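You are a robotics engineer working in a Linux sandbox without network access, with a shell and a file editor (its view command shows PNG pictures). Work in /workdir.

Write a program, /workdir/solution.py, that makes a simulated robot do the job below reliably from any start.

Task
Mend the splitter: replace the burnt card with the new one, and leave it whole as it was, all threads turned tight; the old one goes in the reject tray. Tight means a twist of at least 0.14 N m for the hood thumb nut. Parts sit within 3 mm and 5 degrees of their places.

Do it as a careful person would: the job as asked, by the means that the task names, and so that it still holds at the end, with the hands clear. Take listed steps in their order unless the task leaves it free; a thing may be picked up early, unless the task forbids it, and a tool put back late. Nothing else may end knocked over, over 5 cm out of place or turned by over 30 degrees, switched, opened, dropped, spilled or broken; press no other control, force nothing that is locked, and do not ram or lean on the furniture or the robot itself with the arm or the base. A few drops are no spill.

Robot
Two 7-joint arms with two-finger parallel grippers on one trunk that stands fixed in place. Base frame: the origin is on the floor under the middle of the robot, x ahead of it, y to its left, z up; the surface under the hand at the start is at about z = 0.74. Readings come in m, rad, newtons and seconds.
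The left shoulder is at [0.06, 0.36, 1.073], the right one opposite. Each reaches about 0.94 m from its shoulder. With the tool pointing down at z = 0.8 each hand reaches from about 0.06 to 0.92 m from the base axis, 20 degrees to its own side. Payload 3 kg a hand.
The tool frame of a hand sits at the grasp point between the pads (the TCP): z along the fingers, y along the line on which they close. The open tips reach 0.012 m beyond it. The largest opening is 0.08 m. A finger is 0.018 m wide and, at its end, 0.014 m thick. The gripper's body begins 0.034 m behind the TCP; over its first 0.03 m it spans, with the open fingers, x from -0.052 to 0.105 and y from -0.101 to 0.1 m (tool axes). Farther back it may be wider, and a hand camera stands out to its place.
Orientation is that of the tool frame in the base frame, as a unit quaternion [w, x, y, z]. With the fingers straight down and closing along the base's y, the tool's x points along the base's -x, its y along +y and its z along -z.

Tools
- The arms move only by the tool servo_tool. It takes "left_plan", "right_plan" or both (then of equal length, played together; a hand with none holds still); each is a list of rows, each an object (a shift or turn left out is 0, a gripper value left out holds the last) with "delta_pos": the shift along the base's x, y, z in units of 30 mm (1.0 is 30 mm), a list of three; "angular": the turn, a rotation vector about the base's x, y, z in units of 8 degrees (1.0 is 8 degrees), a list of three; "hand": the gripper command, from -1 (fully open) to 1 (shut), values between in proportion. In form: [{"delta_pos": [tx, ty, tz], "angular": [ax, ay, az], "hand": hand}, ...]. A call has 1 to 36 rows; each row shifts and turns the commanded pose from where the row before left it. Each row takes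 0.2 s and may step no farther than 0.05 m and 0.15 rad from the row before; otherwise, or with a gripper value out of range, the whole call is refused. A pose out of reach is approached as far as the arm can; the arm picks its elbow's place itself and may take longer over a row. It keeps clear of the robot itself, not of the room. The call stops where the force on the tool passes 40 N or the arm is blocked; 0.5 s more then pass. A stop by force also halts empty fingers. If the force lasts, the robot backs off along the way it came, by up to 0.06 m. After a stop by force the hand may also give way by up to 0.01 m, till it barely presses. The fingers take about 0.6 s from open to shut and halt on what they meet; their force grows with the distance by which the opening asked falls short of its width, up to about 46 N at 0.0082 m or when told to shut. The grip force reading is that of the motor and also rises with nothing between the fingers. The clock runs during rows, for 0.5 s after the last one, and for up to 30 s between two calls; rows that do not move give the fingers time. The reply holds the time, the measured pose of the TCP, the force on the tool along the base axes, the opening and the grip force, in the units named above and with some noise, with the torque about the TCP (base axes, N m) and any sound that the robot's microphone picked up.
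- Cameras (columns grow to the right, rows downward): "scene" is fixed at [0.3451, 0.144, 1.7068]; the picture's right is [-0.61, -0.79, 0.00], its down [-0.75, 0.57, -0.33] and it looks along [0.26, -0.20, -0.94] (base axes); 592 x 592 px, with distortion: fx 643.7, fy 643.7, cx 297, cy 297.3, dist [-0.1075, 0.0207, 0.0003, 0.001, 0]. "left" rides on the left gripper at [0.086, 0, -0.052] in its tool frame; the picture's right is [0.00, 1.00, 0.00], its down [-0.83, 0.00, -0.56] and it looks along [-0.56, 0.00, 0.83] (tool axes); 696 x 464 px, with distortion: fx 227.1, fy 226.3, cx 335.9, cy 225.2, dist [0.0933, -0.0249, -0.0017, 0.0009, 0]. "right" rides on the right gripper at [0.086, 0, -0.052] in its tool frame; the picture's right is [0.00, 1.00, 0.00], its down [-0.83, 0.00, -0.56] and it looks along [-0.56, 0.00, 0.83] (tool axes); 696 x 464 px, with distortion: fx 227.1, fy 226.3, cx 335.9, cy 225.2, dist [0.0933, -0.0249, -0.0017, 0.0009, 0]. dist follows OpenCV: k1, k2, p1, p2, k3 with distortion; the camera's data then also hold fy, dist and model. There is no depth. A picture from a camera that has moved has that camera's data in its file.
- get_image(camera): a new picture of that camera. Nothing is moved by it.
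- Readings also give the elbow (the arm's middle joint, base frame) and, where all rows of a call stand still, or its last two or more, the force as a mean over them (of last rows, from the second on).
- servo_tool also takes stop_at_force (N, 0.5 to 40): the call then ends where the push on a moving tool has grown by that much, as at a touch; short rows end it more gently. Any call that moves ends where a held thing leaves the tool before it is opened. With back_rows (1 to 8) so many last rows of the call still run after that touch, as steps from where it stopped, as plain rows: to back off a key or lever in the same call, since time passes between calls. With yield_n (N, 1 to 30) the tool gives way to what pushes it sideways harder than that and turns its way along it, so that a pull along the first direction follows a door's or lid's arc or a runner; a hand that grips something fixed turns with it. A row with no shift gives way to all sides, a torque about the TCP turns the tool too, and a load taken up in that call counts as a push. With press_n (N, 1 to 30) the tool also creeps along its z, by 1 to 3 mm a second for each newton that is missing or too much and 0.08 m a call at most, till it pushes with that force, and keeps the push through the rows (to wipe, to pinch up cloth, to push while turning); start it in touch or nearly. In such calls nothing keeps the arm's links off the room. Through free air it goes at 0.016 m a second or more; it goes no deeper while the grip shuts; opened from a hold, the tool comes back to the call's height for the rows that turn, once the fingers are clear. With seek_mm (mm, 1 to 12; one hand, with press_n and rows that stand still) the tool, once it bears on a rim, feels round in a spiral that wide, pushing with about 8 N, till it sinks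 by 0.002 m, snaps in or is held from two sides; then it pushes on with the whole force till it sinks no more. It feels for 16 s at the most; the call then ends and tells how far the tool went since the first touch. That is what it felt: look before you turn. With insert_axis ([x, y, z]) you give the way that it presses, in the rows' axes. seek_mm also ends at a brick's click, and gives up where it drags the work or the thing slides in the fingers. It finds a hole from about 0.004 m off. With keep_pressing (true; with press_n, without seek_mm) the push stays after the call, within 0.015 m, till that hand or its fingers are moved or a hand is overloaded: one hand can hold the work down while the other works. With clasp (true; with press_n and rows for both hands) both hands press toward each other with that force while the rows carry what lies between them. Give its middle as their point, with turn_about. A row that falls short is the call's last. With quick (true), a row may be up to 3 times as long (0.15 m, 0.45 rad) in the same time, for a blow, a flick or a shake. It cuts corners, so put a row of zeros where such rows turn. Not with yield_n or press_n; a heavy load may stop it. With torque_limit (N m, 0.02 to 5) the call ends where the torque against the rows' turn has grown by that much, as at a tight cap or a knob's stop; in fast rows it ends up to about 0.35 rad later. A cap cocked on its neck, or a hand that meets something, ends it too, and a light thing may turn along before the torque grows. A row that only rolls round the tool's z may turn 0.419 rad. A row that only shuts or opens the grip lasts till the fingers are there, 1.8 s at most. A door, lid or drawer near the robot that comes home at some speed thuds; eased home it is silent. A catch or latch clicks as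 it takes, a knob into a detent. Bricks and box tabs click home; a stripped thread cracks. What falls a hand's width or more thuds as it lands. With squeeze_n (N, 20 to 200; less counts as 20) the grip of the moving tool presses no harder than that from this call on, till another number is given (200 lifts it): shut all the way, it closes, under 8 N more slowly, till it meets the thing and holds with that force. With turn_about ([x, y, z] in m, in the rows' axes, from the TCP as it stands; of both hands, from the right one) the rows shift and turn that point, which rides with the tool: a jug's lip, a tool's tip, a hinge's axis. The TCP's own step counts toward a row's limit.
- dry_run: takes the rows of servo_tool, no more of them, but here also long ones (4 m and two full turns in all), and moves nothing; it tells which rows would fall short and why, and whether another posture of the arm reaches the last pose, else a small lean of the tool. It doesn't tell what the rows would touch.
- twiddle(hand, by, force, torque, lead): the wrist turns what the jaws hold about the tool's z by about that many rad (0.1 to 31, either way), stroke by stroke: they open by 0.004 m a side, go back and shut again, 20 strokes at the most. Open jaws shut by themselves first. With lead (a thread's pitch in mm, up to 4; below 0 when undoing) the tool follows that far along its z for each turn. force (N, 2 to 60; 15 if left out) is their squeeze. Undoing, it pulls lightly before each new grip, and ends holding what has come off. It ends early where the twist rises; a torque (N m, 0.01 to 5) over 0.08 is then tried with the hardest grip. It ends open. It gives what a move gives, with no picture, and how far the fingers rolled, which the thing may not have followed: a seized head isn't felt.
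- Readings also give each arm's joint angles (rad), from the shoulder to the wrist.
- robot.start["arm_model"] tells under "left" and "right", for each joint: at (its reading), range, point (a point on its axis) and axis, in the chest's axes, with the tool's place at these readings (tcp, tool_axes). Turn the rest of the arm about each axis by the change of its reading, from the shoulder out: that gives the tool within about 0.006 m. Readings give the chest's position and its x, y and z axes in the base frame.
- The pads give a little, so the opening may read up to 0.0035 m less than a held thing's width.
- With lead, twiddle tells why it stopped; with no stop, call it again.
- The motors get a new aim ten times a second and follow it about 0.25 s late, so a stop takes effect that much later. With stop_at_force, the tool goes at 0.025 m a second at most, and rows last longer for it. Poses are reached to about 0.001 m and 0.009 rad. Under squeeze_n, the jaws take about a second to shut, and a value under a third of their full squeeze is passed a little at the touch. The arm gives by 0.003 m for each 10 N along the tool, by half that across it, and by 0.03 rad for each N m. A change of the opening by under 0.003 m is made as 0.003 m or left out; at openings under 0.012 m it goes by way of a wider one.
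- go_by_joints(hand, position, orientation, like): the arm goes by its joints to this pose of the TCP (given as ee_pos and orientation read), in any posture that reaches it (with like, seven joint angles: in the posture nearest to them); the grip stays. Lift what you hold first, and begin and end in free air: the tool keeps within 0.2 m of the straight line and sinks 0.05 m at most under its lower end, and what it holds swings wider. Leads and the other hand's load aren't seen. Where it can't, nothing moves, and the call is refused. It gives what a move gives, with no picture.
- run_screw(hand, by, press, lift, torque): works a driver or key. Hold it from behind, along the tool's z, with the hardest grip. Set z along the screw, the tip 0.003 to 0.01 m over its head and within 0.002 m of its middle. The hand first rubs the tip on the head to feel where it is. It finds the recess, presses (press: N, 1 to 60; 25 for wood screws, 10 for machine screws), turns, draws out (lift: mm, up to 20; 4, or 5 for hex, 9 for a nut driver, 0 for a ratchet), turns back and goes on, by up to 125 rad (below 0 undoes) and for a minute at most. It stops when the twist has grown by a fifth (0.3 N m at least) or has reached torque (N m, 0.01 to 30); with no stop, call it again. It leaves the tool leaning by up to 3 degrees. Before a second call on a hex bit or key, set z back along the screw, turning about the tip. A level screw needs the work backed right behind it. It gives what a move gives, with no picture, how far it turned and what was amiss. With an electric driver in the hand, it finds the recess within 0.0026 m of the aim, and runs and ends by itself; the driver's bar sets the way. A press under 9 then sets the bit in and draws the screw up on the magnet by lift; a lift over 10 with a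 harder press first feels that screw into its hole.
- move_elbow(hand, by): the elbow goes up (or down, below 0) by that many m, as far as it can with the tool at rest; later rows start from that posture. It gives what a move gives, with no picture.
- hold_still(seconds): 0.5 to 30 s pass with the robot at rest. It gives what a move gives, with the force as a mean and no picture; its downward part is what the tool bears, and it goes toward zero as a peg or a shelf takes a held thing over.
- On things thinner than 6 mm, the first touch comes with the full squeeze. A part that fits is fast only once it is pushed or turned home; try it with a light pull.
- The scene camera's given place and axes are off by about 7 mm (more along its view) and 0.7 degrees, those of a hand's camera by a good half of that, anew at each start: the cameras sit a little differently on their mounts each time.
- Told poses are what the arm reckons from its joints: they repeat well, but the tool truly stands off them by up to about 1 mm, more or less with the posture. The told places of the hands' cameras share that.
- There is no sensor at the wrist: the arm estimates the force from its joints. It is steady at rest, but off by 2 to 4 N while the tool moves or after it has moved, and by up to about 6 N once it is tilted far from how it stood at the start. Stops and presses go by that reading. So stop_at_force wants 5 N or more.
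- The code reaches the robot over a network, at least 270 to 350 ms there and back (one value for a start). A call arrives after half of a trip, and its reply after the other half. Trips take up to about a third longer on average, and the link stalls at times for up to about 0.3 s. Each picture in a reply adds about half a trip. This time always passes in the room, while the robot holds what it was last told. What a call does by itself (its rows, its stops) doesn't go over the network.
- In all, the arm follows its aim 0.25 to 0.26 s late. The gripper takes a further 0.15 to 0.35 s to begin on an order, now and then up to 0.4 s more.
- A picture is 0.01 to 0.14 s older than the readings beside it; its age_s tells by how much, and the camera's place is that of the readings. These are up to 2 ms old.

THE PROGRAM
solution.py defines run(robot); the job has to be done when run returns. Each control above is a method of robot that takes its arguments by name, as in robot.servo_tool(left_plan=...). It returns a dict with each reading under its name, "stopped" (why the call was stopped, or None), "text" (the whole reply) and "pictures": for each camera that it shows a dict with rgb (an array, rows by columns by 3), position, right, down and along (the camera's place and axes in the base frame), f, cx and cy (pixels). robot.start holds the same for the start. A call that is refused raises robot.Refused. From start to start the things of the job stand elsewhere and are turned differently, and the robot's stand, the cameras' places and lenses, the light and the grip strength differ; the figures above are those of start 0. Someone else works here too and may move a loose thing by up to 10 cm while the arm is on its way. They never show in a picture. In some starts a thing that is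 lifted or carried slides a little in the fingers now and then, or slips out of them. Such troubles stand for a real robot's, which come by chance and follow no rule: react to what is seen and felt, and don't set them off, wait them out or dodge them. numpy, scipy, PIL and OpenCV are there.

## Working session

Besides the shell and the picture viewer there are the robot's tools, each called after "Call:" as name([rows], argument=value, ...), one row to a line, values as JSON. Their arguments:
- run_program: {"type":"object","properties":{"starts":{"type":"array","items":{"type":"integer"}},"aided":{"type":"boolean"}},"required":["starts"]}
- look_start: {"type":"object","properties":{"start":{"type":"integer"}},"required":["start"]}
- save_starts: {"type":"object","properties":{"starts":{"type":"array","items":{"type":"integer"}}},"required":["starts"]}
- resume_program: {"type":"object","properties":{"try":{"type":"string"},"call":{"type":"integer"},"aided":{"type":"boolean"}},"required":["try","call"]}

Start 0 reads:
time: 0.0
left_ee_pos: [0.5827, 0.2985, 1.0931]
left_orientation: [0.0, 0.0, 1.0, 0.0]
left_force: [0.0, 0.0, 0.0]
left_moment: [0.0, 0.0, 0.0]
left_grip_width: 0.08
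left_grasp_force: 0.0
left_joint angles: [0.089, -0.08, 0.028, 2.105, 0.002, 1.117, 0.115]
left_elbow: [0.117, 0.353, 1.3949]
right_ee_pos: [0.4726, -0.2337, 1.1036]
right_orientation: [0.0, 0.0, 1.0, 0.0]
right_force: [0.0, 0.0, 0.0]
right_moment: [0.0, 0.0, 0.0]
right_grip_width: 0.08
right_grasp_force: 0.0
right_joint angles: [0.157, -0.379, 0.127, 2.381, 0.052, 1.138, 0.255]
right_elbow: [0.0179, -0.356, 1.3972]
chest position: [0.0002, -0.0, 1.073]
chest axes: [[1.0, 0.0, 0.0], [0.0, 1.0, 0.0], [0.0, 0.0, 1.0]]
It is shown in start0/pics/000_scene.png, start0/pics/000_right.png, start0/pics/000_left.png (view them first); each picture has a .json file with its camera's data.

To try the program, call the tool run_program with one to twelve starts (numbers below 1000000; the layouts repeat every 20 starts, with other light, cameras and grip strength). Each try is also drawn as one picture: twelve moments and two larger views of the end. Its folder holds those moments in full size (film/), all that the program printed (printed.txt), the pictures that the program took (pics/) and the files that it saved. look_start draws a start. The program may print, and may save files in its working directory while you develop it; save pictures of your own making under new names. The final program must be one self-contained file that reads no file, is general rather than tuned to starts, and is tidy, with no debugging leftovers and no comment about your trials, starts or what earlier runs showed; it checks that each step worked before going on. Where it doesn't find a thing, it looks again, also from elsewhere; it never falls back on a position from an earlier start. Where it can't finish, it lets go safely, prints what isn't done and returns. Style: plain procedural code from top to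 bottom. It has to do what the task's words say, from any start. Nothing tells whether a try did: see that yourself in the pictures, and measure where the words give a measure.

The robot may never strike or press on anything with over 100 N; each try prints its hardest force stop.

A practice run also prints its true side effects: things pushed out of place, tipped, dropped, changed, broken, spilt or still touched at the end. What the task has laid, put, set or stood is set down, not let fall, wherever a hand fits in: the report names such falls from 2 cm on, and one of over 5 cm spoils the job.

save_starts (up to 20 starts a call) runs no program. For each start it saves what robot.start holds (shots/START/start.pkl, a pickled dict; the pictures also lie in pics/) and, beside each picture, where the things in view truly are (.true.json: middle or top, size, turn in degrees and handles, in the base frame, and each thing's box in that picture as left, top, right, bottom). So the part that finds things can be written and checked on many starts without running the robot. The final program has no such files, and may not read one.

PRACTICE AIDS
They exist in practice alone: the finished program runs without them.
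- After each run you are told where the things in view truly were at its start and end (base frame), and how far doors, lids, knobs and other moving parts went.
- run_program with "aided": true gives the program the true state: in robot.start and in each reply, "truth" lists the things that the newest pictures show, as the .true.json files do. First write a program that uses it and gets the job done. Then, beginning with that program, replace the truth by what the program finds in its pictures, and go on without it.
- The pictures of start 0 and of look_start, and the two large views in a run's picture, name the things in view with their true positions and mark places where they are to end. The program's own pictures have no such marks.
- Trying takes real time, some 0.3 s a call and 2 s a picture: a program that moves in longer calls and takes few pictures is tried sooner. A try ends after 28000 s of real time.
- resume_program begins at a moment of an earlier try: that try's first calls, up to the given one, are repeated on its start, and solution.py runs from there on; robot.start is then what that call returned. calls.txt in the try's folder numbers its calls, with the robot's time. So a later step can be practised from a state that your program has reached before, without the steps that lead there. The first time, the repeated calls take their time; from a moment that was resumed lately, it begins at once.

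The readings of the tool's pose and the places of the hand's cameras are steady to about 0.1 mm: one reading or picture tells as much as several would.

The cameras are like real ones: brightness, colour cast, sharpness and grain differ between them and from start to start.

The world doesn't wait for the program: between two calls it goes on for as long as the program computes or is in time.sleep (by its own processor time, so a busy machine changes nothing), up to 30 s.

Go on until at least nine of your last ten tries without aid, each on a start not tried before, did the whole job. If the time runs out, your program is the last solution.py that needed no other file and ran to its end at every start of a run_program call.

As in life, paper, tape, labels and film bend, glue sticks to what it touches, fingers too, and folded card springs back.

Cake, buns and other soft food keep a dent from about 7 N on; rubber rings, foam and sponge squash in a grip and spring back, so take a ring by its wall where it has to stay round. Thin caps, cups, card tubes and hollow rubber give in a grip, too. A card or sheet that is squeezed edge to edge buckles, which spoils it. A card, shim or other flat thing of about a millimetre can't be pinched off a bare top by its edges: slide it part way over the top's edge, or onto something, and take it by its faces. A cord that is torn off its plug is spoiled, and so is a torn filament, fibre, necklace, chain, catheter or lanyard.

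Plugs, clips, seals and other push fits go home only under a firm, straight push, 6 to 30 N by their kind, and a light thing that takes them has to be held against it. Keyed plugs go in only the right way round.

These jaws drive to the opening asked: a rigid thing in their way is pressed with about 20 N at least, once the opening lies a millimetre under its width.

```bash
cd /workdir; ls -laR . | head -50; cat start0/pics/*.json; nproc; free -g; python3 -V
```

```text
.:
total 16
drwxr-xr-x  4 agent agent 4096 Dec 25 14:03 .
drwxr-xr-x 22 root  root  4096 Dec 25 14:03 ..
drwxr-xr-x  2 agent agent 4096 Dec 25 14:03 pics
drwxr-xr-x  3 agent agent 4096 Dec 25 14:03 start0

./pics:
total 8
drwxr-xr-x 2 agent agent 4096 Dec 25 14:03 .
drwxr-xr-x 4 agent agent 4096 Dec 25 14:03 ..

./start0:
total 12
drwxr-xr-x 3 agent agent 4096 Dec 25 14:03 .
drwxr-xr-x 4 agent agent 4096 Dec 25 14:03 ..
drwxr-xr-x 2 agent agent 4096 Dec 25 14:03 pics

./start0/pics:
total 1244
drwxr-xr-x 2 agent agent   4096 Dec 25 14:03 .
drwxr-xr-x 3 agent agent   4096 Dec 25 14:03 ..
-rw-r--r-- 1 agent agent    274 Jan  1  1970 000_left.json
-rw-r--r-- 1 agent agent 413949 Jan  1  1970 000_left.png
-rw-r--r-- 1 agent agent    275 Jan  1  1970 000_right.json
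-rw-r--r-- 1 agent agent 342824 Jan  1  1970 000_right.png
-rw-r--r-- 1 agent agent    274 Jan  1  1970 000_scene.json
-rw-r--r-- 1 agent agent 487861 Jan  1  1970 000_scene.png
{"position": [0.4966, 0.2977, 1.1448], "right": [-0.0011, 1.0, 0.0011], "down": [0.8268, 0.0002, 0.5624], "along": [0.5624, 0.0015, -0.8268], "f": 227.1, "cx": 335.9, "cy": 225.2, "fy": 226.3, "dist": [0.0933, -0.0249, -0.0017, 0.0009, 0], "model": "radial", "age_s": 0.048}{"position": [0.3859, -0.2339, 1.1552], "right": [0.0001, 1.0, 0.0004], "down": [0.8271, -0.0002, 0.5621], "along": [0.5621, 0.0003, -0.8271], "f": 227.1, "cx": 335.9, "cy": 225.2, "fy": 226.3, "dist": [0.0933, -0.0249, -0.0017, 0.0009, 0], "model": "radial", "age_s": 0.018}{"position": [0.3451, 0.144, 1.7068], "right": [-0.6078, -0.7941, 0.0], "down": [-0.7498, 0.5739, -0.3294], "along": [0.2616, -0.2002, -0.9442], "f": 643.7, "cx": 297.0, "cy": 297.3, "fy": 643.7, "dist": [-0.1075, 0.0207, 0.0003, 0.001, 0], "model": "radial", "age_s": 0.03}2
               total        used        free      shared  buff/cache   available
Mem:               3           0           3           0           0           3
Swap:              0           0           0
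Python 3.13.15
```

View /workdir/start0/pics/000_scene.png

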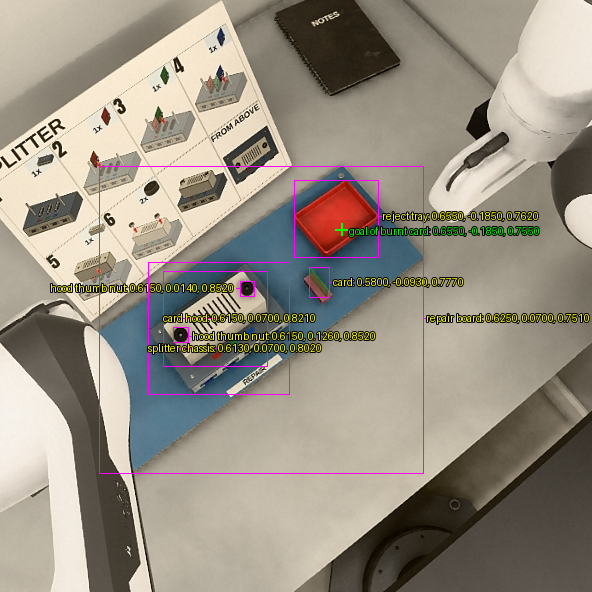

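View /workdir/start0/pics/000_right.png

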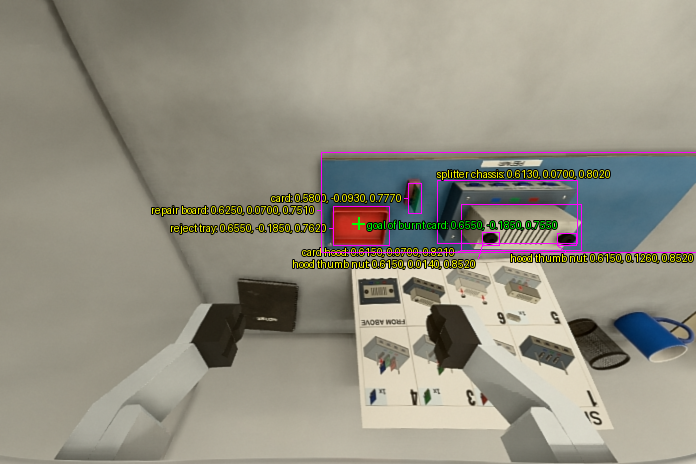

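View /workdir/start0/pics/000_left.png

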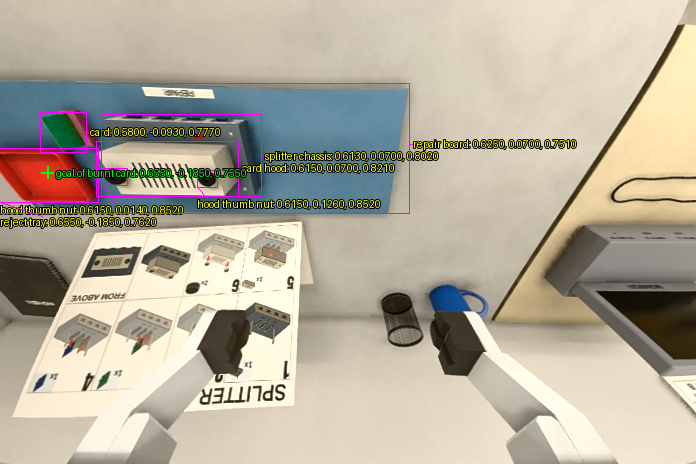

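Call:
save_starts(starts=[0,1,2,3,4,5,6,7,8,9,10,11,12,13,14,15,16,17,18,19])

```text
shots/0: start.pkl, pics/000_scene.true.json, pics/000_right.true.json, pics/000_left.true.json
shots/1: start.pkl, pics/000_scene.true.json, pics/000_right.true.json, pics/000_left.true.json
shots/2: start.pkl, pics/000_scene.true.json, pics/000_right.true.json, pics/000_left.true.json
shots/3: start.pkl, pics/000_scene.true.json, pics/000_right.true.json, pics/000_left.true.json
shots/4: start.pkl, pics/000_scene.true.json, pics/000_right.true.json, pics/000_left.true.json
shots/5: start.pkl, pics/000_scene.true.json, pics/000_right.true.json, pics/000_left.true.json
shots/6: start.pkl, pics/000_scene.true.json, pics/000_right.true.json, pics/000_left.true.json
shots/7: start.pkl, pics/000_scene.true.json, pics/000_right.true.json, pics/000_left.true.json
shots/8: start.pkl, pics/000_scene.true.json, pics/000_right.true.json, pics/000_left.true.json
shots/9: start.pkl, pics/000_scene.true.json, pics/000_right.true.json, pics/000_left.true.json
shots/10: start.pkl, pics/000_scene.true.json, pics/000_right.true.json, pics/000_left.true.json
shots/11: start.pkl, pics/000_scene.true.json, pics/000_right.true.json, pics/000_left.true.json
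shots/12: start.pkl, pics/000_scene.true.json, pics/000_right.true.json, pics/000_left.true.json
shots/13: start.pkl, pics/000_scene.true.json, pics/000_right.true.json, pics/000_left.true.json
shots/14: start.pkl, pics/000_scene.true.json, pics/000_right.true.json, pics/000_left.true.json
shots/15: start.pkl, pics/000_scene.true.json, pics/000_right.true.json, pics/000_left.true.json
shots/16: start.pkl, pics/000_scene.true.json, pics/000_right.true.json, pics/000_left.true.json
shots/17: start.pkl, pics/000_scene.true.json, pics/000_right.true.json, pics/000_left.true.json
shots/18: start.pkl, pics/000_scene.true.json, pics/000_right.true.json, pics/000_left.true.json
shots/19: start.pkl, pics/000_scene.true.json, pics/000_right.true.json, pics/000_left.true.json
```

```bash
cd /workdir; ls -R shots/0; cat shots/0/pics/000_scene.true.json; echo; python3 -c "
import pickle
d=pickle.load(open('shots/0/start.pkl','rb'))
for k,v in d.items():
    if k=='pictures':
        for c,p in v.items(): print(c,{a:(b.shape if hasattr(b,'shape') else b) for a,b in p.items()})
    else: print(k,':',v)
"
```

```text
shots/0:
pics
start.pkl

shots/0/pics:
000_left.json
000_left.png
000_left.true.json
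000_right.json
000_right.png
000_right.true.json
000_scene.json
000_scene.png
000_scene.true.json
{"time_s": 0.0, "things": [{"name": "card hood", "centre": [0.615, 0.07, 0.821], "size": [0.136, 0.056, 0.052], "yaw": -90.0, "tilt": 0, "foot_top_z": [0.795, 0.847], "box": [163, 271, 267, 366]}, {"name": "card", "centre": [0.58, -0.093, 0.777], "size": [0.007, 0.044, 0.043], "yaw": -90.0, "tilt": 0, "foot_top_z": [0.756, 0.799], "box": [309, 267, 329, 297]}, {"name": "hood thumb nut", "centre": [0.615, 0.126, 0.852], "size": [0.02, 0.02, 0.011], "yaw": -90.0, "tilt": 0, "foot_top_z": [0.847, 0.858], "box": [173, 327, 188, 342]}, {"name": "hood thumb nut", "centre": [0.615, 0.014, 0.852], "size": [0.02, 0.02, 0.011], "yaw": -90.0, "tilt": 0, "foot_top_z": [0.847, 0.858], "box": [240, 281, 254, 296]}, {"name": "reject tray", "top": [0.655, -0.185, 0.755], "size": [0.102, 0.077], "yaw": -90.0}, {"name": "splitter chassis", "centre": [0.613, 0.07, 0.802], "size": [0.18, 0.114, 0.102], "yaw": -90.0, "tilt": 0, "foot_top_z": [0.751, 0.853], "box": [148, 262, 289, 394]}, {"name": "reject tray", "centre": [0.655, -0.185, 0.762], "size": [0.11, 0.085, 0.022], "yaw": -90.0, "tilt": 0, "foot_top_z": [0.751, 0.773], "box": [294, 180, 378, 257]}, {"name": "repair board", "centre": [0.625, 0.07, 0.751], "size": [0.66, 0.21, 0.023], "yaw": -90.0, "tilt": 0, "foot_top_z": [0.74, 0.763], "box": [99, 166, 423, 473]}]}
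stopped : None
text : time: 0.0
left_ee_pos: [0.5827, 0.2985, 1.0931]
left_orientation: [0.0, 0.0, 1.0, 0.0]
left_force: [0.0, 0.0, 0.0]
left_moment: [0.0, 0.0, 0.0]
left_grip_width: 0.08
left_grasp_force: 0.0
left_joint angles: [0.089, -0.08, 0.028, 2.105, 0.002, 1.117, 0.115]
left_elbow: [0.117, 0.353, 1.3949]
right_ee_pos: [0.4726, -0.2337, 1.1036]
right_orientation: [0.0, 0.0, 1.0, 0.0]
right_force: [0.0, 0.0, 0.0]
right_moment: [0.0, 0.0, 0.0]
right_grip_width: 0.08
right_grasp_force: 0.0
right_joint angles: [0.157, -0.379, 0.127, 2.381, 0.052, 1.138, 0.255]
right_elbow: [0.0179, -0.356, 1.3972]
chest position: [0.0002, -0.0, 1.073]
chest axes: [[1.0, 0.0, 0.0], [0.0, 1.0, 0.0], [0.0, 0.0, 1.0]]
time : 0.0
left_ee_pos : [0.5827, 0.2985, 1.0931]
left_orientation : [0.0, 0.0, 1.0, 0.0]
left_force : [0.0, 0.0, 0.0]
left_moment : [0.0, 0.0, 0.0]
left_grip_width : 0.08
left_grasp_force : 0.0
left_joint angles : [0.089, -0.08, 0.028, 2.105, 0.002, 1.117, 0.115]
left_elbow : [0.117, 0.353, 1.3949]
right_ee_pos : [0.4726, -0.2337, 1.1036]
right_orientation : [0.0, 0.0, 1.0, 0.0]
right_force : [0.0, 0.0, 0.0]
right_moment : [0.0, 0.0, 0.0]
right_grip_width : 0.08
right_grasp_force : 0.0
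right_joint angles : [0.157, -0.379, 0.127, 2.381, 0.052, 1.138, 0.255]
right_elbow : [0.0179, -0.356, 1.3972]
chest position : [0.0002, -0.0, 1.073]
chest axes : [[1.0, 0.0, 0.0], [0.0, 1.0, 0.0], [0.0, 0.0, 1.0]]
scene {'position': (3,), 'right': (3,), 'down': (3,), 'along': (3,), 'f': 643.7, 'cx': 297.0, 'cy': 297.3, 'fy': 643.7, 'dist': (5,), 'model': 'radial', 'age_s': 0.03, 'rgb': (592, 592, 3)}
right {'position': (3,), 'right': (3,), 'down': (3,), 'along': (3,), 'f': 227.1, 'cx': 335.9, 'cy': 225.2, 'fy': 226.3, 'dist': (5,), 'model': 'radial', 'age_s': 0.018, 'rgb': (464, 696, 3)}
left {'position': (3,), 'right': (3,), 'down': (3,), 'along': (3,), 'f': 227.1, 'cx': 335.9, 'cy': 225.2, 'fy': 226.3, 'dist': (5,), 'model': 'radial', 'age_s': 0.048, 'rgb': (464, 696, 3)}
arm_model : {'left': {'at': [0.08954, -0.07976, 0.02705, 2.10452, 0.00175, 1.11666, 0.11572], 'range': [[-2.86234, 2.86234], [-1.72788, 1.72788], [-2.86234, 2.86234], [0.10472, 3.03687], [-2.86234, 2.86234], [-0.57596, 3.12414], [-3.64774, 2.07694]], 'point': [[0.06, 0.36, 0.0], [0.06, 0.36, 0.0], [0.0349, 0.3622, 0.315], [0.1166, 0.3527, 0.3216], [0.4953, 0.3085, 0.2273], [0.4953, 0.3085, 0.2273], [0.5828, 0.2984, 0.1203]], 'axis': [[0.0, 0.0, -1.0], [0.0894, 0.996, 0.0], [0.0793, -0.0071, -0.9968], [0.1163, 0.9932, 0.0022], [-0.8927, 0.1035, 0.4386], [0.1155, 0.9933, 0.0006], [-0.0002, -0.0006, 1.0]], 'slides': [False, False, False, False, False, False, False], 'tcp': [0.5828, 0.2985, 0.0203], 'tool_axes': [[-1.0, 0.0, -0.0002], [0.0, 1.0, 0.0006], [0.0002, 0.0006, -1.0]]}, 'right': {'at': [0.15673, -0.37943, 0.12776, 2.3808, 0.05184, 1.13813, 0.25447], 'range': [[-2.86234, 2.86234], [-1.72788, 1.72788], [-2.86234, 2.86234], [0.10472, 3.03687], [-2.86234, 2.86234], [-0.57596, 3.12414], [-3.64774, 2.07694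]], 'point': [[0.06, -0.36, 0.0], [0.06, -0.36, 0.0], [-0.0556, -0.3783, 0.2935], [0.0178, -0.356, 0.3238], [0.3876, -0.2557, 0.2376], [0.3876, -0.2557, 0.2376], [0.4728, -0.2336, 0.1305]], 'axis': [[0.0, 0.0, 1.0], [-0.1561, 0.9877, 0.0], [-0.3658, -0.0578, 0.9289], [-0.2718, 0.9612, -0.0472], [0.8787, 0.2279, -0.4194], [-0.2511, 0.968, -0.0001], [-0.0001, -0.0002, -1.0]], 'slides': [False, False, False, False, False, False, False], 'tcp': [0.4728, -0.2336, 0.0305], 'tool_axes': [[-1.0, 0.0008, 0.0001], [0.0008, 1.0, -0.0002], [-0.0001, -0.0002, -1.0]]}}
```

```bash
cd /workdir; mkdir -p tmp; python3 -c "
import pickle,json,numpy as np,cv2
ims=[]
for s in range(20):
    d=pickle.load(open(f'shots/{s}/start.pkl','rb'))
    T={}
    print('---',s,d['left_ee_pos'],d['right_ee_pos'],d['chest position'],d['scene']['position'],d['left']['f'],d['left']['rgb'].shape,d['scene']['f'],d['scene']['rgb'].shape)
    seen=set()
    for c in ['scene','left','right']:
        for t in json.load(open(f'shots/{s}/pics/000_{c}.true.json'))['things']:
            k=(t['name'],tuple(t.get('centre',t.get('top'))))
            if k in seen: continue
            seen.add(k)
            if 'centre' in t: print('   ',t['name'],t['centre'],t['size'],t['yaw'],t['foot_top_z'])
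    ims.append(cv2.resize(d['scene']['rgb'],(400,400),interpolation=cv2.INTER_AREA))
m=np.vstack([np.hstack(ims[i*5:i*5+5]) for i in range(4)])
cv2.imwrite('tmp/all.png',m[...,::-1])
"
```

```text
Traceback (most recent call last):
  File "<string>", line 7, in <module>
    print('---',s,d['left_ee_pos'],d['right_ee_pos'],d['chest position'],d['scene']['position'],d['left']['f'],d['left']['rgb'].shape,d['scene']['f'],d['scene']['rgb'].shape)
                                                                         ~^^^^^^^^^
KeyError: 'scene'
```

View /workdir/tmp/all.png

```text
The path /workdir/tmp/all.png does not exist. Please provide a valid path.
```

```bash
cd /workdir; python3 -c "
import pickle,json,numpy as np,cv2
ims=[]
for s in range(20):
    d=pickle.load(open(f'shots/{s}/start.pkl','rb'))
    P=d['pictures']
    print('---',s,d['left_ee_pos'],d['right_ee_pos'],d['chest position'],P['scene']['position'],P['left']['f'],P['right']['f'],P['left']['rgb'].shape,P['scene']['f'],P['scene']['rgb'].shape)
    seen=set()
    for c in ['scene','left','right']:
        for t in json.load(open(f'shots/{s}/pics/000_{c}.true.json'))['things']:
            k=(t['name'],tuple(t.get('centre',t.get('top'))))
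            if k in seen: continue
            seen.add(k)
            if 'centre' in t: print('   ',t['name'],t['centre'],t['size'],t['yaw'],t['foot_top_z'])
    ims.append(cv2.resize(P['scene']['rgb'],(400,400),interpolation=cv2.INTER_AREA))
m=np.vstack([np.hstack(ims[i*5:i*5+5]) for i in range(4)])
cv2.imwrite('tmp/all.png',m[...,::-1])
"
```

```text
--- 0 [0.5827, 0.2985, 1.0931] [0.4726, -0.2337, 1.1036] [0.0002, -0.0, 1.073] [0.3451 0.144  1.7068] 227.1 227.1 (464, 696, 3) 643.7 (592, 592, 3)
    card hood [0.615, 0.07, 0.821] [0.136, 0.056, 0.052] -90.0 [0.795, 0.847]
    card [0.58, -0.093, 0.777] [0.007, 0.044, 0.043] -90.0 [0.756, 0.799]
    hood thumb nut [0.615, 0.126, 0.852] [0.02, 0.02, 0.011] -90.0 [0.847, 0.858]
    hood thumb nut [0.615, 0.014, 0.852] [0.02, 0.02, 0.011] -90.0 [0.847, 0.858]
    splitter chassis [0.613, 0.07, 0.802] [0.18, 0.114, 0.102] -90.0 [0.751, 0.853]
    reject tray [0.655, -0.185, 0.762] [0.11, 0.085, 0.022] -90.0 [0.751, 0.773]
    repair board [0.625, 0.07, 0.751] [0.66, 0.21, 0.023] -90.0 [0.74, 0.763]
--- 1 [0.5364, 0.3376, 1.0843] [0.5253, -0.1281, 1.0601] [0.0003, 0.0001, 1.073] [0.4374 0.2442 1.6931] 227.1 227.1 (464, 696, 3) 550.8 (592, 592, 3)
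    card hood [0.665, 0.12, 0.821] [0.136, 0.056, 0.052] -90.0 [0.795, 0.847]
    card [0.63, -0.043, 0.777] [0.007, 0.044, 0.043] -90.0 [0.756, 0.799]
    hood thumb nut [0.665, 0.176, 0.852] [0.02, 0.02, 0.011] -90.0 [0.847, 0.858]
    hood thumb nut [0.665, 0.064, 0.852] [0.02, 0.02, 0.011] -90.0 [0.847, 0.858]
    reject tray [0.627, -0.141, 0.762] [0.11, 0.085, 0.022] -129.0 [0.751, 0.773]
    splitter chassis [0.663, 0.12, 0.802] [0.18, 0.114, 0.102] -90.0 [0.751, 0.853]
    repair board [0.675, 0.12, 0.751] [0.66, 0.21, 0.023] -90.0 [0.74, 0.763]
--- 2 [0.5892, 0.2615, 1.0291] [0.5816, -0.1336, 1.1184] [0.0, 0.0001, 1.0732] [0.2358 0.6746 1.2456] 227.1 227.1 (464, 696, 3) 591.1 (592, 592, 3)
    card hood [0.615, 0.12, 0.821] [0.136, 0.056, 0.052] -90.0 [0.795, 0.847]
    card [0.58, -0.043, 0.777] [0.007, 0.044, 0.043] -90.0 [0.756, 0.799]
    hood thumb nut [0.615, 0.176, 0.852] [0.02, 0.02, 0.011] -90.0 [0.847, 0.858]
    hood thumb nut [0.615, 0.064, 0.852] [0.02, 0.02, 0.011] -90.0 [0.847, 0.858]
    splitter chassis [0.613, 0.12, 0.802] [0.18, 0.114, 0.102] -90.0 [0.751, 0.853]
    repair board [0.625, 0.12, 0.751] [0.66, 0.21, 0.023] -90.0 [0.74, 0.763]
    reject tray [0.655, -0.135, 0.762] [0.11, 0.085, 0.022] -90.0 [0.751, 0.773]
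    splitter leaflet [0.861, 0.069, 0.873] [0.42, 0.193, 0.265] -93.0 [0.74, 1.005]
--- 3 [0.4826, 0.3025, 1.0797] [0.4926, -0.1949, 1.1181] [-0.0001, 0.0, 1.0729] [0.3577 0.0423 1.7068] 227.1 227.1 (464, 696, 3) 707.5 (592, 592, 3)
    card hood [0.615, 0.12, 0.821] [0.136, 0.056, 0.052] -90.0 [0.795, 0.847]
    card [0.58, -0.043, 0.777] [0.007, 0.044, 0.043] -90.0 [0.756, 0.799]
    hood thumb nut [0.615, 0.176, 0.852] [0.02, 0.02, 0.011] -90.0 [0.847, 0.858]
    hood thumb nut [0.615, 0.064, 0.852] [0.02, 0.02, 0.011] -90.0 [0.847, 0.858]
    splitter chassis [0.613, 0.12, 0.802] [0.18, 0.114, 0.102] -90.0 [0.751, 0.853]
    reject tray [0.655, -0.135, 0.762] [0.11, 0.085, 0.022] -90.0 [0.751, 0.773]
    repair board [0.625, 0.12, 0.751] [0.66, 0.21, 0.023] -90.0 [0.74, 0.763]
--- 4 [0.6261, 0.2779, 1.122] [0.5399, -0.1223, 1.03] [-0.0002, -0.0, 1.0731] [0.2908 0.0322 1.7057] 227.1 227.1 (464, 696, 3) 707.5 (592, 592, 3)
    card hood [0.615, 0.12, 0.821] [0.136, 0.056, 0.052] -90.0 [0.795, 0.847]
    card [0.58, -0.043, 0.777] [0.007, 0.044, 0.043] -90.0 [0.756, 0.799]
    hood thumb nut [0.615, 0.176, 0.852] [0.02, 0.02, 0.011] -90.0 [0.847, 0.858]
    hood thumb nut [0.615, 0.064, 0.852] [0.02, 0.02, 0.011] -90.0 [0.847, 0.858]
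    reject tray [0.572, -0.122, 0.762] [0.11, 0.085, 0.022] -157.0 [0.751, 0.773]
    splitter chassis [0.613, 0.12, 0.802] [0.18, 0.114, 0.102] -90.0 [0.751, 0.853]
    repair board [0.625, 0.12, 0.751] [0.66, 0.21, 0.023] -90.0 [0.74, 0.763]
    splitter leaflet [0.866, 0.146, 0.873] [0.42, 0.193, 0.265] -89.0 [0.74, 1.005]
--- 5 [0.5825, 0.2964, 1.0932] [0.5844, -0.2049, 1.0528] [0.0002, 0.0001, 1.073] [0.3888 0.1915 1.6856] 227.1 227.1 (464, 696, 3) 528.0 (592, 592, 3)
    card hood [0.615, 0.07, 0.821] [0.136, 0.056, 0.052] -90.0 [0.795, 0.847]
    card [0.58, -0.093, 0.777] [0.007, 0.044, 0.043] -90.0 [0.756, 0.799]
    hood thumb nut [0.615, 0.126, 0.852] [0.02, 0.02, 0.011] -90.0 [0.847, 0.858]
    hood thumb nut [0.615, 0.014, 0.852] [0.02, 0.02, 0.011] -90.0 [0.847, 0.858]
    reject tray [0.574, -0.162, 0.762] [0.11, 0.085, 0.022] 178.0 [0.751, 0.773]
    splitter chassis [0.613, 0.07, 0.802] [0.18, 0.114, 0.102] -90.0 [0.751, 0.853]
    repair board [0.625, 0.07, 0.751] [0.66, 0.21, 0.023] -90.0 [0.74, 0.763]
    splitter leaflet [0.862, 0.094, 0.873] [0.42, 0.193, 0.265] -85.0 [0.74, 1.005]
--- 6 [0.5235, 0.2352, 1.0691] [0.5271, -0.1957, 1.058] [0.0001, -0.0, 1.073] [0.2929 0.0262 1.6736] 227.1 227.1 (464, 696, 3) 693.1 (592, 592, 3)
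    card hood [0.665, 0.12, 0.821] [0.136, 0.056, 0.052] -90.0 [0.795, 0.847]
    card [0.63, -0.043, 0.777] [0.007, 0.044, 0.043] -90.0 [0.756, 0.799]
    hood thumb nut [0.665, 0.176, 0.852] [0.02, 0.02, 0.011] -90.0 [0.847, 0.858]
    hood thumb nut [0.665, 0.064, 0.852] [0.02, 0.02, 0.011] -90.0 [0.847, 0.858]
    reject tray [0.626, -0.135, 0.762] [0.11, 0.085, 0.022] 177.0 [0.751, 0.773]
    splitter chassis [0.663, 0.12, 0.802] [0.18, 0.114, 0.102] -90.0 [0.751, 0.853]
    repair board [0.675, 0.12, 0.751] [0.66, 0.21, 0.023] -90.0 [0.74, 0.763]
--- 7 [0.5717, 0.2981, 1.0592] [0.5405, -0.2266, 1.047] [-0.0, 0.0002, 1.0729] [0.2641 0.7099 1.158 ] 227.1 227.1 (464, 696, 3) 592.3 (592, 592, 3)
    card hood [0.665, 0.12, 0.821] [0.136, 0.056, 0.052] -90.0 [0.795, 0.847]
    card [0.63, -0.043, 0.777] [0.007, 0.044, 0.043] -90.0 [0.756, 0.799]
    hood thumb nut [0.665, 0.176, 0.852] [0.02, 0.02, 0.011] -90.0 [0.847, 0.858]
    hood thumb nut [0.665, 0.064, 0.852] [0.02, 0.02, 0.011] -90.0 [0.847, 0.858]
    reject tray [0.705, -0.135, 0.762] [0.11, 0.085, 0.022] -90.0 [0.751, 0.773]
    splitter chassis [0.663, 0.12, 0.802] [0.18, 0.114, 0.102] -90.0 [0.751, 0.853]
    repair board [0.675, 0.12, 0.751] [0.66, 0.21, 0.023] -90.0 [0.74, 0.763]
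    splitter leaflet [0.905, 0.102, 0.873] [0.42, 0.193, 0.265] -89.0 [0.74, 1.005]
--- 8 [0.4798, 0.2052, 1.1188] [0.5967, -0.1343, 1.107] [-0.0001, -0.0, 1.0729] [0.3497 0.0054 1.7378] 227.1 227.1 (464, 696, 3) 648.7 (592, 592, 3)
    card hood [0.615, 0.12, 0.821] [0.136, 0.056, 0.052] -90.0 [0.795, 0.847]
    card [0.58, -0.043, 0.777] [0.007, 0.044, 0.043] -90.0 [0.756, 0.799]
    hood thumb nut [0.615, 0.176, 0.852] [0.02, 0.02, 0.011] -90.0 [0.847, 0.858]
    hood thumb nut [0.615, 0.064, 0.852] [0.02, 0.02, 0.011] -90.0 [0.847, 0.858]
    reject tray [0.655, -0.135, 0.762] [0.11, 0.085, 0.022] -90.0 [0.751, 0.773]
    splitter chassis [0.613, 0.12, 0.802] [0.18, 0.114, 0.102] -90.0 [0.751, 0.853]
    repair board [0.625, 0.12, 0.751] [0.66, 0.21, 0.023] -90.0 [0.74, 0.763]
--- 9 [0.5546, 0.2418, 1.0754] [0.6058, -0.1399, 1.1083] [0.0001, 0.0002, 1.0732] [0.2581 0.8027 1.0738] 227.1 227.1 (464, 696, 3) 574.4 (592, 592, 3)
    card hood [0.615, 0.12, 0.821] [0.136, 0.056, 0.052] -90.0 [0.795, 0.847]
    card [0.58, -0.043, 0.777] [0.007, 0.044, 0.043] -90.0 [0.756, 0.799]
    hood thumb nut [0.615, 0.176, 0.852] [0.02, 0.02, 0.011] -90.0 [0.847, 0.858]
    hood thumb nut [0.615, 0.064, 0.852] [0.02, 0.02, 0.011] -90.0 [0.847, 0.858]
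    splitter chassis [0.613, 0.12, 0.802] [0.18, 0.114, 0.102] -90.0 [0.751, 0.853]
    reject tray [0.655, -0.135, 0.762] [0.11, 0.085, 0.022] -90.0 [0.751, 0.773]
    repair board [0.625, 0.12, 0.751] [0.66, 0.21, 0.023] -90.0 [0.74, 0.763]
    splitter leaflet [0.863, 0.183, 0.873] [0.42, 0.193, 0.265] -85.0 [0.74, 1.005]
--- 10 [0.5951, 0.3679, 1.0662] [0.5551, -0.227, 1.0905] [-0.0002, -0.0, 1.0731] [0.104  0.592  1.3581] 227.1 227.1 (464, 696, 3) 579.9 (592, 592, 3)
    card hood [0.615, 0.12, 0.821] [0.136, 0.056, 0.052] -90.0 [0.795, 0.847]
    card [0.58, -0.043, 0.777] [0.007, 0.044, 0.043] -90.0 [0.756, 0.799]
    hood thumb nut [0.615, 0.176, 0.852] [0.02, 0.02, 0.011] -90.0 [0.847, 0.858]
    hood thumb nut [0.615, 0.064, 0.852] [0.02, 0.02, 0.011] -90.0 [0.847, 0.858]
    reject tray [0.655, -0.135, 0.762] [0.11, 0.085, 0.022] -90.0 [0.751, 0.773]
    splitter chassis [0.613, 0.12, 0.802] [0.18, 0.114, 0.102] -90.0 [0.751, 0.853]
    repair board [0.625, 0.12, 0.751] [0.66, 0.21, 0.023] -90.0 [0.74, 0.763]
    splitter leaflet [0.847, 0.111, 0.873] [0.42, 0.193, 0.265] -89.0 [0.74, 1.005]
--- 11 [0.4303, 0.2796, 1.0267] [0.5843, -0.221, 1.0731] [-0.0, -0.0001, 1.0729] [0.4126 0.6645 1.4331] 227.1 227.1 (464, 696, 3) 617.8 (592, 592, 3)
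    card hood [0.615, 0.12, 0.821] [0.136, 0.056, 0.052] -90.0 [0.795, 0.847]
    card [0.58, -0.043, 0.777] [0.007, 0.044, 0.043] -90.0 [0.756, 0.799]
    hood thumb nut [0.615, 0.176, 0.852] [0.02, 0.02, 0.011] -90.0 [0.847, 0.858]
    hood thumb nut [0.615, 0.064, 0.852] [0.02, 0.02, 0.011] -90.0 [0.847, 0.858]
    reject tray [0.655, -0.135, 0.762] [0.11, 0.085, 0.022] -90.0 [0.751, 0.773]
    splitter chassis [0.613, 0.12, 0.802] [0.18, 0.114, 0.102] -90.0 [0.751, 0.853]
    repair board [0.625, 0.12, 0.751] [0.66, 0.21, 0.023] -90.0 [0.74, 0.763]
--- 12 [0.5451, 0.3034, 1.0497] [0.4982, -0.2437, 1.0378] [-0.0, 0.0001, 1.073] [ 0.3552 -0.0561  1.681 ] 227.1 227.1 (464, 696, 3) 707.5 (592, 592, 3)
    card hood [0.715, 0.07, 0.821] [0.136, 0.056, 0.052] -90.0 [0.795, 0.847]
    card [0.68, -0.093, 0.777] [0.007, 0.044, 0.043] -90.0 [0.756, 0.799]
    hood thumb nut [0.715, 0.126, 0.852] [0.02, 0.02, 0.011] -90.0 [0.847, 0.858]
    hood thumb nut [0.715, 0.014, 0.852] [0.02, 0.02, 0.011] -90.0 [0.847, 0.858]
    reject tray [0.755, -0.185, 0.762] [0.11, 0.085, 0.022] -90.0 [0.751, 0.773]
    splitter chassis [0.713, 0.07, 0.802] [0.18, 0.114, 0.102] -90.0 [0.751, 0.853]
    repair board [0.725, 0.07, 0.751] [0.66, 0.21, 0.023] -90.0 [0.74, 0.763]
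--- 13 [0.5595, 0.2627, 1.1237] [0.549, -0.1197, 1.1009] [0.0001, -0.0, 1.073] [0.2405 0.0186 1.7021] 227.1 227.1 (464, 696, 3) 700.8 (592, 592, 3)
    card hood [0.615, 0.12, 0.821] [0.136, 0.056, 0.052] -90.0 [0.795, 0.847]
    card [0.58, -0.043, 0.777] [0.007, 0.044, 0.043] -90.0 [0.756, 0.799]
    hood thumb nut [0.615, 0.176, 0.852] [0.02, 0.02, 0.011] -90.0 [0.847, 0.858]
    hood thumb nut [0.615, 0.064, 0.852] [0.02, 0.02, 0.011] -90.0 [0.847, 0.858]
    reject tray [0.575, -0.136, 0.762] [0.11, 0.085, 0.022] 157.0 [0.751, 0.773]
    splitter chassis [0.613, 0.12, 0.802] [0.18, 0.114, 0.102] -90.0 [0.751, 0.853]
    repair board [0.625, 0.12, 0.751] [0.66, 0.21, 0.023] -90.0 [0.74, 0.763]
    splitter leaflet [0.867, 0.167, 0.873] [0.42, 0.193, 0.265] -93.0 [0.74, 1.005]
--- 14 [0.5296, 0.2052, 1.0701] [0.6115, -0.2443, 1.0775] [-0.0, -0.0001, 1.0729] [0.1466 0.8557 1.4958] 227.1 227.1 (464, 696, 3) 707.5 (592, 592, 3)
    card hood [0.665, 0.07, 0.821] [0.136, 0.056, 0.052] -90.0 [0.795, 0.847]
    card [0.63, -0.093, 0.777] [0.007, 0.044, 0.043] -90.0 [0.756, 0.799]
    hood thumb nut [0.665, 0.126, 0.852] [0.02, 0.02, 0.011] -90.0 [0.847, 0.858]
    hood thumb nut [0.665, 0.014, 0.852] [0.02, 0.02, 0.011] -90.0 [0.847, 0.858]
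    reject tray [0.683, -0.168, 0.762] [0.11, 0.085, 0.022] 16.0 [0.751, 0.773]
    splitter chassis [0.663, 0.07, 0.802] [0.18, 0.114, 0.102] -90.0 [0.751, 0.853]
    repair board [0.675, 0.07, 0.751] [0.66, 0.21, 0.023] -90.0 [0.74, 0.763]
--- 15 [0.4943, 0.3089, 1.0344] [0.6433, -0.1725, 1.0772] [0.0001, -0.0001, 1.0731] [ 0.2814 -0.0936  1.6858] 227.1 227.1 (464, 696, 3) 567.9 (592, 592, 3)
    card hood [0.615, 0.12, 0.821] [0.136, 0.056, 0.052] -90.0 [0.795, 0.847]
    card [0.58, -0.043, 0.777] [0.007, 0.044, 0.043] -90.0 [0.756, 0.799]
    hood thumb nut [0.615, 0.176, 0.852] [0.02, 0.02, 0.011] -90.0 [0.847, 0.858]
    hood thumb nut [0.615, 0.064, 0.852] [0.02, 0.02, 0.011] -90.0 [0.847, 0.858]
    reject tray [0.538, -0.127, 0.762] [0.11, 0.085, 0.022] 81.0 [0.751, 0.773]
    splitter chassis [0.613, 0.12, 0.802] [0.18, 0.114, 0.102] -90.0 [0.751, 0.853]
    repair board [0.625, 0.12, 0.751] [0.66, 0.21, 0.023] -90.0 [0.74, 0.763]
    splitter leaflet [0.866, 0.118, 0.873] [0.42, 0.193, 0.265] -91.0 [0.74, 1.005]
--- 16 [0.545, 0.2688, 1.0348] [0.5745, -0.1874, 1.0571] [0.0, -0.0001, 1.0731] [0.3556 0.0742 1.7438] 227.1 227.1 (464, 696, 3) 680.1 (592, 592, 3)
    card hood [0.615, 0.12, 0.821] [0.136, 0.056, 0.052] -90.0 [0.795, 0.847]
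    card [0.58, -0.043, 0.777] [0.007, 0.044, 0.043] -90.0 [0.756, 0.799]
    hood thumb nut [0.615, 0.176, 0.852] [0.02, 0.02, 0.011] -90.0 [0.847, 0.858]
    hood thumb nut [0.615, 0.064, 0.852] [0.02, 0.02, 0.011] -90.0 [0.847, 0.858]
    splitter chassis [0.613, 0.12, 0.802] [0.18, 0.114, 0.102] -90.0 [0.751, 0.853]
    reject tray [0.655, -0.135, 0.762] [0.11, 0.085, 0.022] -90.0 [0.751, 0.773]
    repair board [0.625, 0.12, 0.751] [0.66, 0.21, 0.023] -90.0 [0.74, 0.763]
    splitter leaflet [0.868, 0.199, 0.873] [0.42, 0.193, 0.265] -90.0 [0.74, 1.005]
--- 17 [0.6332, 0.2346, 1.1046] [0.5211, -0.2294, 1.0797] [-0.0, 0.0001, 1.0731] [0.3248 0.0712 1.7189] 227.1 227.1 (464, 696, 3) 693.9 (592, 592, 3)
    card hood [0.665, 0.07, 0.821] [0.136, 0.056, 0.052] -90.0 [0.795, 0.847]
    card [0.63, -0.093, 0.777] [0.007, 0.044, 0.043] -90.0 [0.756, 0.799]
    hood thumb nut [0.665, 0.126, 0.852] [0.02, 0.02, 0.011] -90.0 [0.847, 0.858]
    hood thumb nut [0.665, 0.014, 0.852] [0.02, 0.02, 0.011] -90.0 [0.847, 0.858]
    reject tray [0.598, -0.163, 0.762] [0.11, 0.085, 0.022] 179.0 [0.751, 0.773]
    splitter chassis [0.663, 0.07, 0.802] [0.18, 0.114, 0.102] -90.0 [0.751, 0.853]
    repair board [0.675, 0.07, 0.751] [0.66, 0.21, 0.023] -90.0 [0.74, 0.763]
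    splitter leaflet [0.918, 0.097, 0.873] [0.42, 0.193, 0.265] -95.0 [0.74, 1.005]
--- 18 [0.5655, 0.2773, 1.0952] [0.5453, -0.171, 1.0939] [0.0002, 0.0001, 1.0729] [0.2533 0.0473 1.6645] 227.1 227.1 (464, 696, 3) 707.5 (592, 592, 3)
    card hood [0.615, 0.12, 0.821] [0.136, 0.056, 0.052] -90.0 [0.795, 0.847]
    card [0.58, -0.043, 0.777] [0.007, 0.044, 0.043] -90.0 [0.756, 0.799]
    hood thumb nut [0.615, 0.176, 0.852] [0.02, 0.02, 0.011] -90.0 [0.847, 0.858]
    hood thumb nut [0.615, 0.064, 0.852] [0.02, 0.02, 0.011] -90.0 [0.847, 0.858]
    reject tray [0.655, -0.135, 0.762] [0.11, 0.085, 0.022] -90.0 [0.751, 0.773]
    splitter chassis [0.613, 0.12, 0.802] [0.18, 0.114, 0.102] -90.0 [0.751, 0.853]
    repair board [0.625, 0.12, 0.751] [0.66, 0.21, 0.023] -90.0 [0.74, 0.763]
--- 19 [0.4411, 0.2749, 1.0394] [0.5089, -0.1347, 1.1233] [0.0, -0.0, 1.0731] [0.261  0.8351 1.0958] 227.1 227.1 (464, 696, 3) 559.1 (592, 592, 3)
    card hood [0.615, 0.12, 0.821] [0.136, 0.056, 0.052] -90.0 [0.795, 0.847]
    card [0.58, -0.043, 0.777] [0.007, 0.044, 0.043] -90.0 [0.756, 0.799]
    hood thumb nut [0.615, 0.176, 0.852] [0.02, 0.02, 0.011] -90.0 [0.847, 0.858]
    hood thumb nut [0.615, 0.064, 0.852] [0.02, 0.02, 0.011] -90.0 [0.847, 0.858]
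    splitter chassis [0.613, 0.12, 0.802] [0.18, 0.114, 0.102] -90.0 [0.751, 0.853]
    reject tray [0.553, -0.129, 0.762] [0.11, 0.085, 0.022] 111.0 [0.751, 0.773]
    repair board [0.625, 0.12, 0.751] [0.66, 0.21, 0.023] -90.0 [0.74, 0.763]
```

View /workdir/tmp/all.png

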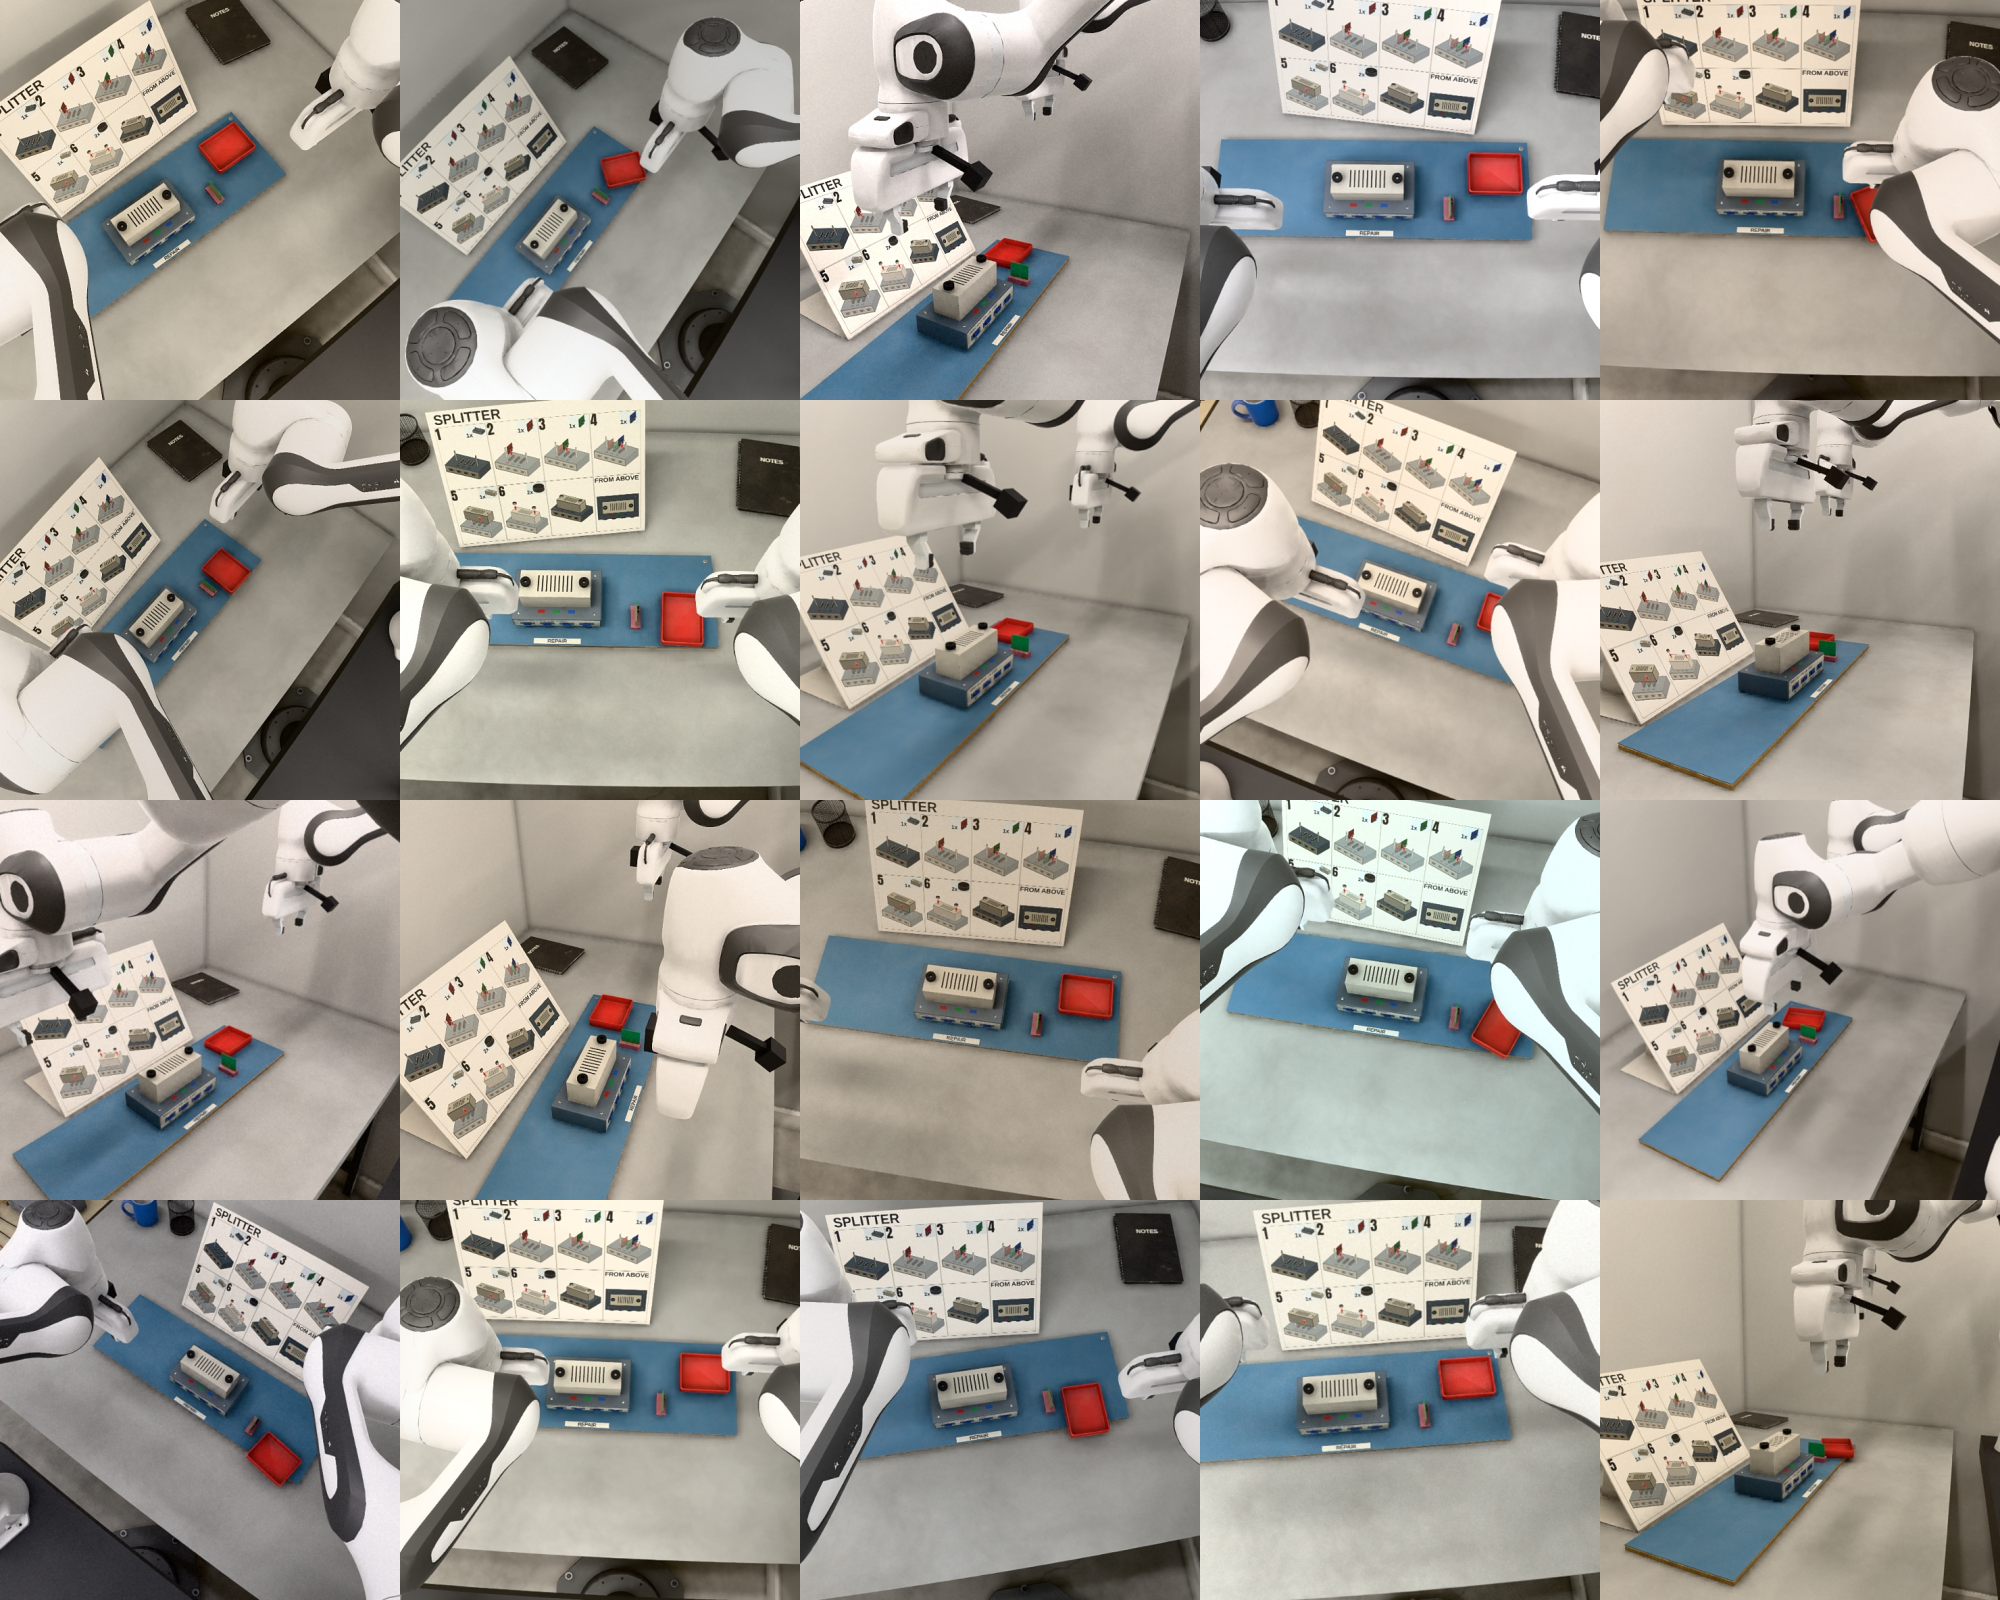

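```bash
cd /workdir; python3 -c "
import pickle,json,numpy as np,cv2
d=pickle.load(open('shots/6/start.pkl','rb'))['pictures']['scene']['rgb']
a=cv2.resize(d[0:230,30:380],None,fx=4.5,fy=4.5,interpolation=cv2.INTER_CUBIC)
cv2.imwrite('tmp/a.png',a[...,::-1])
d=pickle.load(open('shots/11/start.pkl','rb'))['pictures']['scene']['rgb']
a=cv2.resize(d[270:510,190:400],None,fx=4,fy=4,interpolation=cv2.INTER_CUBIC)
d=pickle.load(open('shots/2/start.pkl','rb'))['pictures']['scene']['rgb']
b=cv2.resize(d[320:560,170:400],None,fx=4,fy=4,interpolation=cv2.INTER_CUBIC)
cv2.imwrite('tmp/b.png',np.hstack([a,b])[...,::-1])
"
```

```text
(no output)
```

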